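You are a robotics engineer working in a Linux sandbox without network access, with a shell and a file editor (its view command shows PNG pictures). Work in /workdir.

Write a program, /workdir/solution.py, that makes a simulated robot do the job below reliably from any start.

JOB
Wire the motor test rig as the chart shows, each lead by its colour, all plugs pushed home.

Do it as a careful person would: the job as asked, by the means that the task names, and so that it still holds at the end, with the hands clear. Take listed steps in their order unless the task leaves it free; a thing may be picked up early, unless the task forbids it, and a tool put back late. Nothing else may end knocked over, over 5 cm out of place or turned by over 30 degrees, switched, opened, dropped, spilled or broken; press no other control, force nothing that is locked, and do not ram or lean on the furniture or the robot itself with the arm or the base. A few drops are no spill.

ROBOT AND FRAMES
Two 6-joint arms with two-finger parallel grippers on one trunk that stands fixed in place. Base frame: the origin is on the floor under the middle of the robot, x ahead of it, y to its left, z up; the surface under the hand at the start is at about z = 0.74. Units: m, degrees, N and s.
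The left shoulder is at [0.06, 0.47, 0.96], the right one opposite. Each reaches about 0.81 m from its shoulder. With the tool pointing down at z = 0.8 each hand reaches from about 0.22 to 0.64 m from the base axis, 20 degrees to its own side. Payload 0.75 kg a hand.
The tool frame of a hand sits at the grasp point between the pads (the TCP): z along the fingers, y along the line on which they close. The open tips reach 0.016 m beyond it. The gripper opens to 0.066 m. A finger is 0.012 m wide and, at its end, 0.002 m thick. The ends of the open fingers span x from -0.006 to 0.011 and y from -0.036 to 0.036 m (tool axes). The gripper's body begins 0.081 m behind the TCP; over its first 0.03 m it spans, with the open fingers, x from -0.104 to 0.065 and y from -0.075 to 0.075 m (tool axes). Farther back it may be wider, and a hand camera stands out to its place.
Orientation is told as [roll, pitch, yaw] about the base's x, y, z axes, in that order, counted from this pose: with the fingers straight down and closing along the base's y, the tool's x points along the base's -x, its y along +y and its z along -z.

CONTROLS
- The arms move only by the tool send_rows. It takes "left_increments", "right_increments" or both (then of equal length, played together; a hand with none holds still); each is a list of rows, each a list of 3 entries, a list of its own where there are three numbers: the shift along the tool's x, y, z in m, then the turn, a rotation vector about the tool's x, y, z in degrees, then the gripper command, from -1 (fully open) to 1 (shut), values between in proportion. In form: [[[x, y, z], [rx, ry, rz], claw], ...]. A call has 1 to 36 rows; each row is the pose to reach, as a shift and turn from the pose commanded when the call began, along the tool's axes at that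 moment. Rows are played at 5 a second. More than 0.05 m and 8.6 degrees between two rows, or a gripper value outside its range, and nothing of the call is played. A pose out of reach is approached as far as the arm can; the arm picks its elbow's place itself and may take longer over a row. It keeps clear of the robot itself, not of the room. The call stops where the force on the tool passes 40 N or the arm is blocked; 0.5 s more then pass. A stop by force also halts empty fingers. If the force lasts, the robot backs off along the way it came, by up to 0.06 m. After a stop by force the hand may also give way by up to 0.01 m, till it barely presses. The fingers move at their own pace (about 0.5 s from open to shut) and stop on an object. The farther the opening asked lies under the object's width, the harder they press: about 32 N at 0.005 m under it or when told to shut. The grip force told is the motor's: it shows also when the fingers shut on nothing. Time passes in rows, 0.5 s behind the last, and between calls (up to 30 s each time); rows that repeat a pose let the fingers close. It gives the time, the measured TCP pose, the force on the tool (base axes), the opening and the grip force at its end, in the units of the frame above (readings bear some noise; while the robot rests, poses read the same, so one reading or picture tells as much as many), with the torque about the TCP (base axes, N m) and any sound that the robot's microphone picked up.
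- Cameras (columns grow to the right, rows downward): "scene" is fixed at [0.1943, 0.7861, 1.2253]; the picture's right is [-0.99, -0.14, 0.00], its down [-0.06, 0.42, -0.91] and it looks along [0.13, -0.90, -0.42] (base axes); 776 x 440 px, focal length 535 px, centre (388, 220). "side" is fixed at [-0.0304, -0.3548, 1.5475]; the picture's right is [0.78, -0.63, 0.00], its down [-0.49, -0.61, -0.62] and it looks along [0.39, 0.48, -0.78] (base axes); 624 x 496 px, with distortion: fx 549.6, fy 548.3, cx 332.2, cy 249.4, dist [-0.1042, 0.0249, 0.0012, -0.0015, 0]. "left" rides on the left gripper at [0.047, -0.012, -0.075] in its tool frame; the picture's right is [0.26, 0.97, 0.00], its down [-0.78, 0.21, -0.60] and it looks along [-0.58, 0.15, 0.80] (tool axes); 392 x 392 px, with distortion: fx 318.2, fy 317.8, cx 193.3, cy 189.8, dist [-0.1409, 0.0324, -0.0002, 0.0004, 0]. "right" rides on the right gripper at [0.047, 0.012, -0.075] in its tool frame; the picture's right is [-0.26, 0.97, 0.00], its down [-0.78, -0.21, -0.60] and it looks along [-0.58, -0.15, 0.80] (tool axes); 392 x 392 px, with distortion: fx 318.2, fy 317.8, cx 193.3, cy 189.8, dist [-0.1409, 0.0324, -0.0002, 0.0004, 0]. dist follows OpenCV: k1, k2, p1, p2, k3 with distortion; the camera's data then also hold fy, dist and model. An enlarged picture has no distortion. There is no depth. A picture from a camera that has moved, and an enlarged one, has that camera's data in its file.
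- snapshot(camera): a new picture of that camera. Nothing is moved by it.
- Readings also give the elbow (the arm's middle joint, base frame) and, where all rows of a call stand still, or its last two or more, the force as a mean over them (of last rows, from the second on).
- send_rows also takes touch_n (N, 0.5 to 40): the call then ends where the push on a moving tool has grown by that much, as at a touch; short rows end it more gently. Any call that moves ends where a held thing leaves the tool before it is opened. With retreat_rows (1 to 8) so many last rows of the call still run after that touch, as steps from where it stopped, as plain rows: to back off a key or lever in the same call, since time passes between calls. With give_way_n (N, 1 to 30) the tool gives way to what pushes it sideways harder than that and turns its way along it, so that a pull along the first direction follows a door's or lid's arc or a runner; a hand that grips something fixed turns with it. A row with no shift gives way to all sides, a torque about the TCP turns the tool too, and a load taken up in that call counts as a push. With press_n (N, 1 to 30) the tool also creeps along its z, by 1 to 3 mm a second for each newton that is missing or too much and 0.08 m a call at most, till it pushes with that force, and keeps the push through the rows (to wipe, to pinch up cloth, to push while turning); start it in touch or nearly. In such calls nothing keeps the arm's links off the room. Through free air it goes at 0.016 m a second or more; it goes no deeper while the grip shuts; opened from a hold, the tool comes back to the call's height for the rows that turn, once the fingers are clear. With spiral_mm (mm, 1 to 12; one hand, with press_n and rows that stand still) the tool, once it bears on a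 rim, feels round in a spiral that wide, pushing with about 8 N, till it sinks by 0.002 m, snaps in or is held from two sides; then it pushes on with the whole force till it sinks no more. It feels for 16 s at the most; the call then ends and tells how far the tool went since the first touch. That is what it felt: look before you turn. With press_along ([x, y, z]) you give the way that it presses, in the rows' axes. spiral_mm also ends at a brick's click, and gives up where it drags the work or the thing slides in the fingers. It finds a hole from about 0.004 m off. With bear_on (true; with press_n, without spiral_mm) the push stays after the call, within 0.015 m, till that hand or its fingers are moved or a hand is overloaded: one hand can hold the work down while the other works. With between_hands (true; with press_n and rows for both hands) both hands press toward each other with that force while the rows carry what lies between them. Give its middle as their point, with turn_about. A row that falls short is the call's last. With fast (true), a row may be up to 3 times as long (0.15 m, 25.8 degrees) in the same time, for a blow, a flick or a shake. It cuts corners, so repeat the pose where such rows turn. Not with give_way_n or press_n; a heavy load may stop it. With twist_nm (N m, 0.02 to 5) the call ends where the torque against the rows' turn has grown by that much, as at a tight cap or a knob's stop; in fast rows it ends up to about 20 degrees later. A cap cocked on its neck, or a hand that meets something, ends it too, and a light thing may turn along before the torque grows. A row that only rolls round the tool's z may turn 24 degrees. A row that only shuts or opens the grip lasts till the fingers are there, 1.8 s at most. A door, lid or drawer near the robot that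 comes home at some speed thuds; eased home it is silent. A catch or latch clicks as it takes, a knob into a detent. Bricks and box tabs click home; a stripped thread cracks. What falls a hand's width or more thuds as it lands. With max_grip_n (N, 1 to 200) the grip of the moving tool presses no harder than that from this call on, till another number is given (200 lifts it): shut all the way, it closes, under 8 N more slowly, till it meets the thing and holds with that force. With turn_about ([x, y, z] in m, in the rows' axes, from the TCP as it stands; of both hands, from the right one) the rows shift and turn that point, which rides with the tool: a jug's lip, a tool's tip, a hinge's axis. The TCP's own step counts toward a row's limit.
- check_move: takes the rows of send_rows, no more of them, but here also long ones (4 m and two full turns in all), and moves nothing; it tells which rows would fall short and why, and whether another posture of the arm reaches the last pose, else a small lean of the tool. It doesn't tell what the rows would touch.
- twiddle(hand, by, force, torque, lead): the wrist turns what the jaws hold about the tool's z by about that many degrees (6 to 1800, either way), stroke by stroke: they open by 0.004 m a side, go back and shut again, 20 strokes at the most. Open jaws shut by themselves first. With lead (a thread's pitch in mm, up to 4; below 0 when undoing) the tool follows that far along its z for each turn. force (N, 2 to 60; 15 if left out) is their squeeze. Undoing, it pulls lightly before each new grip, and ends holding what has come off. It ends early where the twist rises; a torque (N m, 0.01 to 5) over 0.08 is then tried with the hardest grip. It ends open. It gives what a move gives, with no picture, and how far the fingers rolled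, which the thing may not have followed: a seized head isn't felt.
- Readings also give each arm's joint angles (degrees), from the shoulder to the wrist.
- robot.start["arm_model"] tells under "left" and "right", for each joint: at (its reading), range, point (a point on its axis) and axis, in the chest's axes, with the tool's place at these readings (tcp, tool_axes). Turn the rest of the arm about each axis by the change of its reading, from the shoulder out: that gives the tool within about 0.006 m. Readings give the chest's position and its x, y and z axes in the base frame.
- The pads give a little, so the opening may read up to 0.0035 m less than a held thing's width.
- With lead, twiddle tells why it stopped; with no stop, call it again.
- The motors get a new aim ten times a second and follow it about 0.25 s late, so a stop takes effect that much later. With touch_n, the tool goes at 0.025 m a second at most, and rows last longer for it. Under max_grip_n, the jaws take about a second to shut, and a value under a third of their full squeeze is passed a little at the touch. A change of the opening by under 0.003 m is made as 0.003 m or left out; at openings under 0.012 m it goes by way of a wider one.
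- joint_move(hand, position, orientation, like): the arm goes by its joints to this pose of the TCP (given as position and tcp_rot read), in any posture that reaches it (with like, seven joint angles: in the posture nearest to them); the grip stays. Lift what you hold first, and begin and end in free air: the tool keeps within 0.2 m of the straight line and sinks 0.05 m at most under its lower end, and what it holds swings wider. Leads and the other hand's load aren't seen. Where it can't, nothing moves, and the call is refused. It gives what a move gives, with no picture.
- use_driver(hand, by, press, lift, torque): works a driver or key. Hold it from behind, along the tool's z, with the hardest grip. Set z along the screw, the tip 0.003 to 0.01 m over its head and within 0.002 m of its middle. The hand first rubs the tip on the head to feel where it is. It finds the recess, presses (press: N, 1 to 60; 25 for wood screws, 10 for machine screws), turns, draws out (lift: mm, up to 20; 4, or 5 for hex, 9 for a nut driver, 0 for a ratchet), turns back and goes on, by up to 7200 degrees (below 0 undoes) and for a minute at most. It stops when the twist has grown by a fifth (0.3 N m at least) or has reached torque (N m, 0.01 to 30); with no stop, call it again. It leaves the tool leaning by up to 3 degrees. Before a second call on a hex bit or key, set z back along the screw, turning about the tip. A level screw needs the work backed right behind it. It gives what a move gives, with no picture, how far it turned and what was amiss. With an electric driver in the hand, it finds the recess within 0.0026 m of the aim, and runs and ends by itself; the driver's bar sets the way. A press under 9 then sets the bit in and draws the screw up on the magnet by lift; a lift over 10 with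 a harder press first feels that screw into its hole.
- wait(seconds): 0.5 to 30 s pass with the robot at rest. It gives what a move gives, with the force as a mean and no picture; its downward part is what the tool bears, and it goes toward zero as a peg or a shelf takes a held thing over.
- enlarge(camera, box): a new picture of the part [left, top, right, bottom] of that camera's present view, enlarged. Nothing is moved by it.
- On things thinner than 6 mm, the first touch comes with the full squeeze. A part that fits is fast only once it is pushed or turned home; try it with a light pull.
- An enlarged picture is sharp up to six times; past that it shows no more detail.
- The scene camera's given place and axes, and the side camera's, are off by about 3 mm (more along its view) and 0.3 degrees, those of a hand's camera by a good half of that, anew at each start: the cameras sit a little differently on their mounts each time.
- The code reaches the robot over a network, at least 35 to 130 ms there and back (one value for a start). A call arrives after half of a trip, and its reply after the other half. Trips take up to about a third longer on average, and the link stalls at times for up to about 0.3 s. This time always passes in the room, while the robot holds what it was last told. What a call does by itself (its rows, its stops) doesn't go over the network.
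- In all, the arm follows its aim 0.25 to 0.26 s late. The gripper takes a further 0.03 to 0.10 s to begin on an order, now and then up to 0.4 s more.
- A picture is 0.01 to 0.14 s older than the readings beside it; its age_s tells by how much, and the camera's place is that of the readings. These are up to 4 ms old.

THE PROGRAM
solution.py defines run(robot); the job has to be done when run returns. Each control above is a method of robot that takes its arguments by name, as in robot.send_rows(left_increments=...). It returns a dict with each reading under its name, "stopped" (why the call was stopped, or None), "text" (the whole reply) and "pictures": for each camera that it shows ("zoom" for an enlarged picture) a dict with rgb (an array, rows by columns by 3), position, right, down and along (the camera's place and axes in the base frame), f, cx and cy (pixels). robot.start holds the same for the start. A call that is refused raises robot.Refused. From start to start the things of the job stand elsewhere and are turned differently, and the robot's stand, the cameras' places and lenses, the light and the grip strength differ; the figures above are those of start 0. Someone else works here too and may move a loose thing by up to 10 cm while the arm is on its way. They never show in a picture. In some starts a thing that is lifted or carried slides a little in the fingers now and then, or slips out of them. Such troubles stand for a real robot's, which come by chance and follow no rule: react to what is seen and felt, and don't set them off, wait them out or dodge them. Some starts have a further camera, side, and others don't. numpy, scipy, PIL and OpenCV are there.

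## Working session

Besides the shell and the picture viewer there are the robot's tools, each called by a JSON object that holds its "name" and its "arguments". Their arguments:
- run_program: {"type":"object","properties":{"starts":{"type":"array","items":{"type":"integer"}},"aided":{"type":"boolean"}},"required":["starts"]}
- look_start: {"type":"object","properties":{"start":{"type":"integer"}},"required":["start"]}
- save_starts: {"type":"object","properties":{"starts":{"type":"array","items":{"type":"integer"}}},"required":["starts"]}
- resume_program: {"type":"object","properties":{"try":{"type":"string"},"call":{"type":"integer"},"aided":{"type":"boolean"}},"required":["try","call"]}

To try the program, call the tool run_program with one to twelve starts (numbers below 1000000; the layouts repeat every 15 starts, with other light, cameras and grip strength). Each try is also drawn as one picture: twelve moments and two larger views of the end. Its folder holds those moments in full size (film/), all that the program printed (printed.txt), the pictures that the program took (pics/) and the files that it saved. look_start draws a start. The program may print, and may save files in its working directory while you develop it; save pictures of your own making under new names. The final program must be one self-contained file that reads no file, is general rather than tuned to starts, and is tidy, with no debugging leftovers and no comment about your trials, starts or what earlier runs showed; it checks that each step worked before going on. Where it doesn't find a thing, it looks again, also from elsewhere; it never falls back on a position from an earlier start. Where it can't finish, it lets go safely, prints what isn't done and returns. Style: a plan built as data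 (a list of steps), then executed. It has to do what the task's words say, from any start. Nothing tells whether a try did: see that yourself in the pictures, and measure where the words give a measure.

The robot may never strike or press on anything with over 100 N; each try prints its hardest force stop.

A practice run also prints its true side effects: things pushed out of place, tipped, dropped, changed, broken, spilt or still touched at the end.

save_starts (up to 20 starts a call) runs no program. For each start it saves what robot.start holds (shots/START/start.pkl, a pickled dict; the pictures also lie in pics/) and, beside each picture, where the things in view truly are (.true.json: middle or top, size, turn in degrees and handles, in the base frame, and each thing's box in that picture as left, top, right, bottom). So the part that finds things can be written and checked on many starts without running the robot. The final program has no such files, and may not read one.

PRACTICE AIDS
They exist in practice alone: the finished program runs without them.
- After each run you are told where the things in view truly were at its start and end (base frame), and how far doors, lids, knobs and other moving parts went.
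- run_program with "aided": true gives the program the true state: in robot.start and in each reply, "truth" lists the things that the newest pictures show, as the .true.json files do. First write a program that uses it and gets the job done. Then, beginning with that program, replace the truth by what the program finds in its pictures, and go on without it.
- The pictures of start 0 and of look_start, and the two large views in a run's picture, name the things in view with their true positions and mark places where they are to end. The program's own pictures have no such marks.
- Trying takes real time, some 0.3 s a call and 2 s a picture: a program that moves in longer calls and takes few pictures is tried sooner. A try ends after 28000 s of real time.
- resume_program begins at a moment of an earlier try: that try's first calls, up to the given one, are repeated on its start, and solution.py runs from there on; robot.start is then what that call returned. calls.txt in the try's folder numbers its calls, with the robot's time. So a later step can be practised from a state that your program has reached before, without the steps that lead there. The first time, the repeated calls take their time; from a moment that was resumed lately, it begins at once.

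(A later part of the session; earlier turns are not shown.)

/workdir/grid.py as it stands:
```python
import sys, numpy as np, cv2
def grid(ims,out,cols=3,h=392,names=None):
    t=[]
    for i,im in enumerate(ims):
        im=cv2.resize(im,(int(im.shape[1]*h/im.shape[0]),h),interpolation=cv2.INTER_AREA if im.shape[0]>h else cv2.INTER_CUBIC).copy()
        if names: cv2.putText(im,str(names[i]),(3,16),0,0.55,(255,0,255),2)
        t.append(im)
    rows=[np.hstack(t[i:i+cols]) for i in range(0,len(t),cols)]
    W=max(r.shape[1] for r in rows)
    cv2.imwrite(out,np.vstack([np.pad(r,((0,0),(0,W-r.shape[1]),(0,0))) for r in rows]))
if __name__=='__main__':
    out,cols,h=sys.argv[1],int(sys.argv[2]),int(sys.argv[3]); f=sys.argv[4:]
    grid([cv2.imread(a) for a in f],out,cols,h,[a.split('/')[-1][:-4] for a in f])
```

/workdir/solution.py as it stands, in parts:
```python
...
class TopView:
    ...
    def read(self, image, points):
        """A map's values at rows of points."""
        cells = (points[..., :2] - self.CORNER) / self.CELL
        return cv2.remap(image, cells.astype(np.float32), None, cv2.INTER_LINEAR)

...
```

View /workdir/v/a.png

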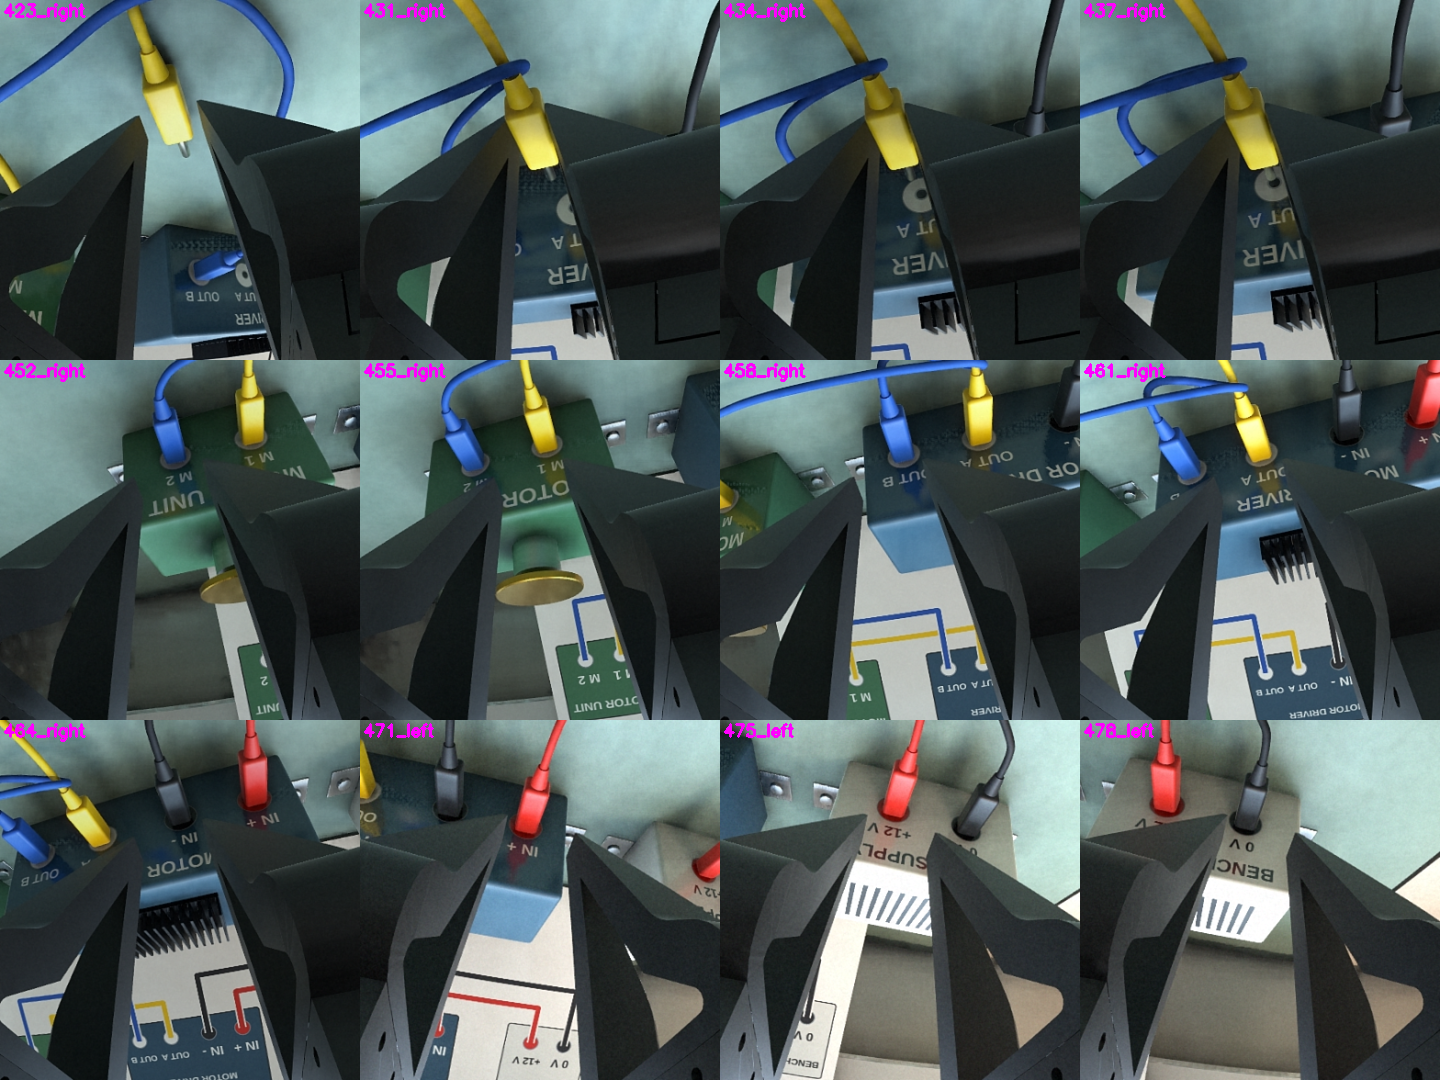

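{"name": "run_program", "arguments": {"starts": [212,213,214,215,216,218,219]}}

```text
start 212: the program ran to its end; ended at 893 s after 517 calls; force stops 0; side effects: none; picture: runs/042_start212/film.png
truly, at the start (base frame, m): black test lead middle [0.388, 0.095, 0.743]; black banana plug middle [0.486, 0.105, 0.746], turned -99.0 degrees; black banana plug middle [0.478, 0.054, 0.746], turned -99.0 degrees; red test lead middle [0.378, 0.244, 0.743]; red banana plug middle [0.475, 0.263, 0.746], turned -94.0 degrees; red banana plug middle [0.471, 0.211, 0.746], turned -94.0 degrees; yellow test lead middle [0.306, -0.243, 0.743]; yellow banana plug middle [0.383, -0.18, 0.746], turned -66.0 degrees; yellow banana plug middle [0.404, -0.228, 0.746], turned -66.0 degrees; blue test lead middle [0.354, -0.058, 0.743]; blue banana plug middle [0.428, 0.007, 0.746], turned -64.0 degrees; blue banana plug middle [0.451, -0.04, 0.746], turned -64.0 degrees
truly, at the end (base frame, m): black test lead middle [0.424, 0.115, 0.763]; black banana plug middle [0.5, 0.217, 0.774], turned -90.0 degrees; black banana plug middle [0.5, 0.014, 0.774], turned -90.0 degrees; red test lead middle [0.409, 0.115, 0.759]; red banana plug middle [0.5, 0.173, 0.774], turned -90.0 degrees; red banana plug middle [0.5, 0.056, 0.774], turned -90.0 degrees; yellow test lead middle [0.416, -0.121, 0.758]; yellow banana plug middle [0.5, -0.034, 0.774], turned -90.0 degrees; yellow banana plug middle [0.5, -0.193, 0.774], turned -90.0 degrees; blue test lead middle [0.417, -0.145, 0.759]; blue banana plug middle [0.5, -0.076, 0.774], turned -90.0 degrees; blue banana plug middle [0.5, -0.237, 0.774], turned -90.0 degrees; blue resistor block middle [0.412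, -0.498, 0.765], turned -90.0 degrees; capacitor block middle [0.412, -0.55, 0.766], turned -90.0 degrees; transistor block middle [0.482, -0.498, 0.766], turned -90.0 degrees; lamp block middle [0.412, -0.602, 0.768], turned -90.0 degrees

start 213: the program ran to its end; ended at 608 s after 387 calls; force stops 0; side effects: none; picture: runs/042_start213/film.png
truly, at the start (base frame, m): black test lead middle [0.334, 0.071, 0.743]; black banana plug middle [0.424, 0.11, 0.746], turned -82.0 degrees; black banana plug middle [0.431, 0.059, 0.746], turned -82.0 degrees; red test lead middle [0.269, 0.16, 0.743]; red banana plug middle [0.34, 0.229, 0.746], turned -61.0 degrees; red banana plug middle [0.365, 0.184, 0.746], turned -61.0 degrees; yellow test lead middle [0.334, -0.19, 0.743]; yellow banana plug middle [0.43, -0.166, 0.746], turned -92.0 degrees; yellow banana plug middle [0.428, -0.218, 0.746], turned -92.0 degrees; blue test lead middle [0.257, -0.05, 0.743]; blue banana plug middle [0.356, -0.049, 0.746], turned -104.0 degrees; blue banana plug middle [0.343, -0.099, 0.746], turned -104.0 degrees; wiring chart middle [0.654, -0.072, 0.873], turned -92.0 degrees
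truly, at the end (base frame, m): black test lead middle [0.375, 0.115, 0.761]; black banana plug middle [0.45, 0.217, 0.774], turned -90.0 degrees; black banana plug middle [0.45, 0.014, 0.774], turned -90.0 degrees; red test lead middle [0.36, 0.113, 0.759]; red banana plug middle [0.45, 0.173, 0.774], turned -90.0 degrees; red banana plug middle [0.45, 0.056, 0.774], turned -90.0 degrees; yellow test lead middle [0.369, -0.122, 0.759]; yellow banana plug middle [0.45, -0.193, 0.774], turned -90.0 degrees; blue test lead middle [0.365, -0.151, 0.76]; blue banana plug middle [0.45, -0.076, 0.774], turned -90.0 degrees; blue banana plug middle [0.45, -0.237, 0.774], turned -90.0 degrees; blue resistor block middle [0.362, -0.498, 0.765], turned -90.0 degrees; capacitor block middle [0.362, -0.55, 0.766], turned -90.0 degrees; transistor block middle [0.432, -0.498, 0.766], turned -90.0 degrees; block holder middle [0.397, -0.55, 0.748], turned -90.0 degrees; lamp block middle [0.362, -0.602, 0.768], turned -90.0 degrees

start 214: the program ran to its end; ended at 728 s after 455 calls; force stops 0; side effects: none; picture: runs/042_start214/film.png
truly, at the start (base frame, m): black test lead middle [0.253, 0.118, 0.743]; black banana plug middle [0.352, 0.124, 0.746], turned -102.0 degrees; black banana plug middle [0.341, 0.073, 0.746], turned -102.0 degrees; red test lead middle [0.339, 0.166, 0.743]; red banana plug middle [0.437, 0.179, 0.746], turned -98.0 degrees; red banana plug middle [0.43, 0.127, 0.746], turned -98.0 degrees; yellow test lead middle [0.336, -0.23, 0.743]; yellow banana plug middle [0.408, -0.161, 0.746], turned -61.0 degrees; yellow banana plug middle [0.433, -0.207, 0.746], turned -61.0 degrees; blue test lead middle [0.32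, 0.009, 0.743]; blue banana plug middle [0.418, -0.003, 0.746], turned -112.0 degrees; blue banana plug middle [0.398, -0.051, 0.746], turned -112.0 degrees; wiring chart middle [0.654, 0.027, 0.873], turned -96.0 degrees
truly, at the end (base frame, m): black test lead middle [0.374, 0.165, 0.763]; black banana plug middle [0.45, 0.267, 0.774], turned -90.0 degrees; black banana plug middle [0.45, 0.064, 0.774], turned -90.0 degrees; red test lead middle [0.36, 0.165, 0.758]; red banana plug middle [0.45, 0.223, 0.774], turned -90.0 degrees; red banana plug middle [0.45, 0.106, 0.774], turned -90.0 degrees; yellow test lead middle [0.364, -0.07, 0.761]; yellow banana plug middle [0.45, 0.016, 0.774], turned -90.0 degrees; yellow banana plug middle [0.45, -0.143, 0.774], turned -90.0 degrees; blue test lead middle [0.369, -0.098, 0.759]; blue banana plug middle [0.45, -0.026, 0.774], turned -90.0 degrees; blue banana plug middle [0.45, -0.187, 0.774], turned -90.0 degrees; blue resistor block middle [0.362, -0.448, 0.765], turned -90.0 degrees; capacitor block middle [0.362, -0.5, 0.766], turned -90.0 degrees; transistor block middle [0.432, -0.448, 0.766], turned -90.0 degrees; lamp block middle [0.362, -0.552, 0.768], turned -90.0 degrees
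Step connect black: the fingers closed on too little.

start 215: the program ran to its end; ended at 892 s after 524 calls; force stops 0; side effects: none; picture: runs/042_start215/film.png
truly, at the start (base frame, m): black test lead middle [0.276, 0.104, 0.743]; black banana plug middle [0.342, 0.176, 0.746], turned -57.0 degrees; black banana plug middle [0.37, 0.133, 0.746], turned -57.0 degrees; red test lead middle [0.296, 0.279, 0.743]; red banana plug middle [0.374, 0.34, 0.746], turned -67.0 degrees; red banana plug middle [0.394, 0.292, 0.746], turned -67.0 degrees; yellow test lead middle [0.276, -0.077, 0.743]; yellow banana plug middle [0.357, -0.02, 0.746], turned -70.0 degrees; yellow banana plug middle [0.375, -0.069, 0.746], turned -70.0 degrees; blue test lead middle [0.335, 0.0, 0.745]; blue banana plug middle [0.423, 0.045, 0.746], turned -83.0 degrees; blue banana plug middle [0.43, -0.006, 0.746], turned -83.0 degrees; wiring chart middle [0.651, 0.084, 0.873], turned -84.0 degrees; blue resistor block middle [0.362, -0.348, 0.765], turned -90.0 degrees; transistor block middle [0.432, -0.348, 0.766], turned -90.0 degrees; capacitor block middle [0.362, -0.4, 0.766], turned -90.0 degrees
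truly, at the end (base frame, m): black test lead middle [0.374, 0.266, 0.765]; black banana plug middle [0.45, 0.367, 0.774], turned -90.0 degrees; black banana plug middle [0.45, 0.164, 0.774], turned -90.0 degrees; red test lead middle [0.36, 0.264, 0.758]; red banana plug middle [0.45, 0.323, 0.774], turned -90.0 degrees; red banana plug middle [0.45, 0.206, 0.774], turned -90.0 degrees; yellow test lead middle [0.376, 0.028, 0.766]; yellow banana plug middle [0.45, -0.043, 0.774], turned -104.0 degrees; yellow banana plug middle [0.45, 0.116, 0.774], turned -140.0 degrees; blue test lead middle [0.37, 0.011, 0.768]; blue banana plug middle [0.45, 0.074, 0.774], turned -90.0 degrees; blue banana plug middle [0.45, -0.087, 0.774], turned -90.0 degrees; capacitor block middle [0.362, -0.4, 0.766], turned -90.0 degrees; blue resistor block middle [0.362, -0.348, 0.765], turned -90.0 degrees; lamp block middle [0.362, -0.452, 0.768], turned -90.0 degrees; block holder middle [0.397, -0.4, 0.748], turned -90.0 degrees
Step connect yellow: the left arm was stopped.
Step inspect M 2: the plug in M 2 stood out and was pushed again.
Step inspect OUT B: the plug in OUT B stood out and was pushed again.

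start 216: the program ran to its end; ended at 716 s after 432 calls; force stops 0; side effects: none; picture: runs/042_start216/film.png
truly, at the start (base frame, m): black test lead middle [0.309, 0.064, 0.743]; black banana plug middle [0.393, 0.115, 0.746], turned -74.0 degrees; black banana plug middle [0.408, 0.065, 0.746], turned -74.0 degrees; red test lead middle [0.255, 0.175, 0.743]; red banana plug middle [0.345, 0.214, 0.746], turned -82.0 degrees; red banana plug middle [0.353, 0.162, 0.746], turned -82.0 degrees; yellow test lead middle [0.246, -0.106, 0.743]; yellow banana plug middle [0.343, -0.126, 0.746], turned -117.0 degrees; yellow banana plug middle [0.32, -0.172, 0.746], turned -117.0 degrees; blue test lead middle [0.311, -0.069, 0.744]; blue banana plug middle [0.387, -0.006, 0.746], turned -66.0 degrees; blue banana plug middle [0.408, -0.053, 0.746], turned -66.0 degrees; wiring chart middle [0.653, 0.001, 0.873], turned -92.0 degrees
truly, at the end (base frame, m): black test lead middle [0.374, 0.165, 0.763]; black banana plug middle [0.45, 0.267, 0.774], turned -90.0 degrees; red test lead middle [0.36, 0.164, 0.758]; red banana plug middle [0.45, 0.223, 0.774], turned -90.0 degrees; red banana plug middle [0.45, 0.106, 0.774], turned -90.0 degrees; yellow test lead middle [0.365, -0.061, 0.759]; yellow banana plug middle [0.45, 0.016, 0.774], turned -90.0 degrees; yellow banana plug middle [0.45, -0.143, 0.774], turned -90.0 degrees; blue test lead middle [0.365, -0.107, 0.758]; blue banana plug middle [0.45, -0.026, 0.774], turned -90.0 degrees; blue banana plug middle [0.45, -0.187, 0.774], turned -90.0 degrees; blue resistor block middle [0.362, -0.448, 0.765], turned -90.0 degrees; capacitor block middle [0.362, -0.5, 0.766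], turned -90.0 degrees; transistor block middle [0.432, -0.448, 0.766], turned -90.0 degrees; lamp block middle [0.362, -0.552, 0.768], turned -90.0 degrees; block holder middle [0.397, -0.5, 0.748], turned -90.0 degrees
Step connect yellow: the plug slipped out of the fingers.

start 218: the program ran to its end; ended at 714 s after 436 calls; force stops 0; side effects: none; picture: runs/042_start218/film.png
truly, at the start (base frame, m): black test lead middle [0.311, 0.049, 0.743]; black banana plug middle [0.385, 0.114, 0.746], turned -64.0 degrees; black banana plug middle [0.408, 0.068, 0.746], turned -64.0 degrees; red test lead middle [0.314, 0.158, 0.743]; red banana plug middle [0.397, 0.212, 0.746], turned -72.0 degrees; red banana plug middle [0.413, 0.163, 0.746], turned -72.0 degrees; yellow test lead middle [0.284, -0.211, 0.743]; yellow banana plug middle [0.383, -0.217, 0.746], turned -109.0 degrees; yellow banana plug middle [0.366, -0.266, 0.746], turned -109.0 degrees; blue test lead middle [0.327, -0.044, 0.743]; blue banana plug middle [0.414, 0.003, 0.746], turned -77.0 degrees; blue banana plug middle [0.425, -0.047, 0.746], turned -77.0 degrees; wiring chart middle [0.669, 0.002, 0.873], turned -91.0 degrees; blue resistor block middle [0.362, -0.498, 0.765], turned -90.0 degrees
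truly, at the end (base frame, m): black test lead middle [0.374, 0.115, 0.763]; black banana plug middle [0.45, 0.217, 0.774], turned -90.0 degrees; black banana plug middle [0.45, 0.014, 0.774], turned -90.0 degrees; red test lead middle [0.36, 0.117, 0.758]; red banana plug middle [0.45, 0.173, 0.774], turned -90.0 degrees; red banana plug middle [0.45, 0.056, 0.774], turned -90.0 degrees; yellow test lead middle [0.367, -0.122, 0.76]; yellow banana plug middle [0.45, -0.034, 0.774], turned -90.0 degrees; yellow banana plug middle [0.45, -0.193, 0.774], turned -90.0 degrees; blue test lead middle [0.366, -0.147, 0.758]; blue banana plug middle [0.45, -0.076, 0.774], turned -90.0 degrees; blue banana plug middle [0.45, -0.237, 0.774], turned -90.0 degrees; blue resistor block middle [0.362, -0.498, 0.765], turned -90.0 degrees; capacitor block middle [0.362, -0.55, 0.766], turned -90.0 degrees; transistor block middle [0.432, -0.498, 0.766], turned -90.0 degrees; block holder middle [0.397, -0.55, 0.748], turned -90.0 degrees

start 219: the program ran to its end; ended at 920 s after 499 calls; force stops 0; side effects: none; picture: runs/042_start219/film.png
truly, at the start (base frame, m): black test lead middle [0.32, 0.03, 0.743]; black banana plug middle [0.418, 0.026, 0.746], turned -107.0 degrees; black banana plug middle [0.403, -0.024, 0.746], turned -107.0 degrees; red test lead middle [0.34, 0.114, 0.743]; red banana plug middle [0.439, 0.123, 0.746], turned -100.0 degrees; red banana plug middle [0.43, 0.071, 0.746], turned -100.0 degrees; yellow test lead middle [0.293, -0.253, 0.743]; yellow banana plug middle [0.365, -0.184, 0.746], turned -62.0 degrees; yellow banana plug middle [0.39, -0.23, 0.746], turned -62.0 degrees; blue test lead middle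 [0.326, -0.114, 0.743]; blue banana plug middle [0.414, -0.069, 0.746], turned -78.0 degrees; blue banana plug middle [0.425, -0.12, 0.746], turned -78.0 degrees; wiring chart middle [0.659, -0.066, 0.873], turned -91.0 degrees
truly, at the end (base frame, m): black test lead middle [0.373, 0.116, 0.764]; black banana plug middle [0.45, 0.217, 0.774], turned -90.0 degrees; black banana plug middle [0.45, 0.014, 0.774], turned -90.0 degrees; red test lead middle [0.361, 0.121, 0.757]; red banana plug middle [0.45, 0.173, 0.774], turned -90.0 degrees; red banana plug middle [0.45, 0.056, 0.774], turned -90.0 degrees; yellow test lead middle [0.365, -0.121, 0.761]; yellow banana plug middle [0.45, -0.034, 0.774], turned -90.0 degrees; yellow banana plug middle [0.45, -0.193, 0.774], turned -90.0 degrees; blue test lead middle [0.369, -0.148, 0.759]; blue banana plug middle [0.45, -0.076, 0.774], turned -90.0 degrees; blue banana plug middle [0.45, -0.237, 0.774], turned -91.0 degrees; blue resistor block middle [0.362, -0.498, 0.765], turned -90.0 degrees; capacitor block middle [0.362, -0.55, 0.766], turned -90.0 degrees; transistor block middle [0.432, -0.498, 0.766], turned -90.0 degrees; block holder middle [0.397, -0.55, 0.748], turned -90.0 degrees
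```

```bash
cd /workdir && fs=""; for s in 213 215 216; do p=runs/042_start$s/pics; fs="$fs $(ls $p/*_zoom.png | sort -t/ -k4 -n | tail -8)"; done; python3 grid.py v/a.png 8 220 $fs; grep -l "Not done" runs/04[12]_*/printed.txt; cat runs/04[12]_*/printed.txt
```

```text
Step connect blue: the blue plug lies the other way round.
Step connect black: the fingers closed on too little.
Step connect yellow: the left arm was stopped.
Step inspect M 2: the plug in M 2 stood out and was pushed again.
Step inspect OUT B: the plug in OUT B stood out and was pushed again.
Step connect yellow: the plug slipped out of the fingers.
```

View /workdir/v/a.png

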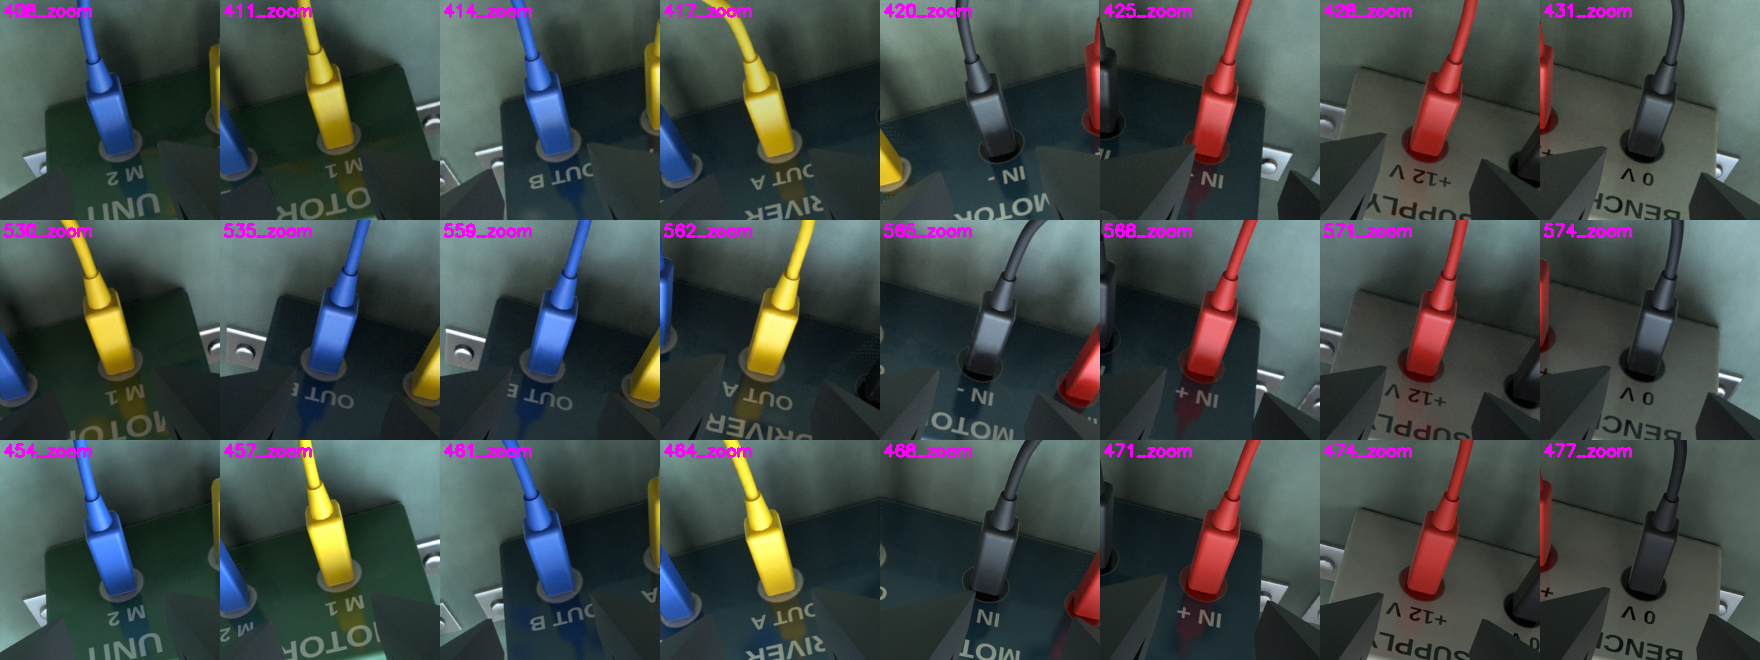

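```bash
cd /workdir && cmp solution.py runs/042_start219/solution.py && cmp solution.py runs/041_start205/solution.py && echo same && python3 -c "import ast;ast.parse(open('solution.py').read())" && grep -n -E "^(import|from) |print\(|log\(\"|open\(\"" solution.py
```

```text
same
7:from collections import deque, namedtuple
8:from contextlib import suppress
9:from itertools import combinations, permutations, product
11:import cv2
12:import numpy as np
13:from numpy.linalg import inv, norm
14:from scipy.spatial import ConvexHull
15:from scipy.spatial.transform import Rotation
1563:                print("Step %s: %s." % (" ".join(map(str, [step.__name__, *arguments])), trouble))
1586:            print("Not done: no %s plug is home in %s." % (COLOUR_FOR[name], name))
```

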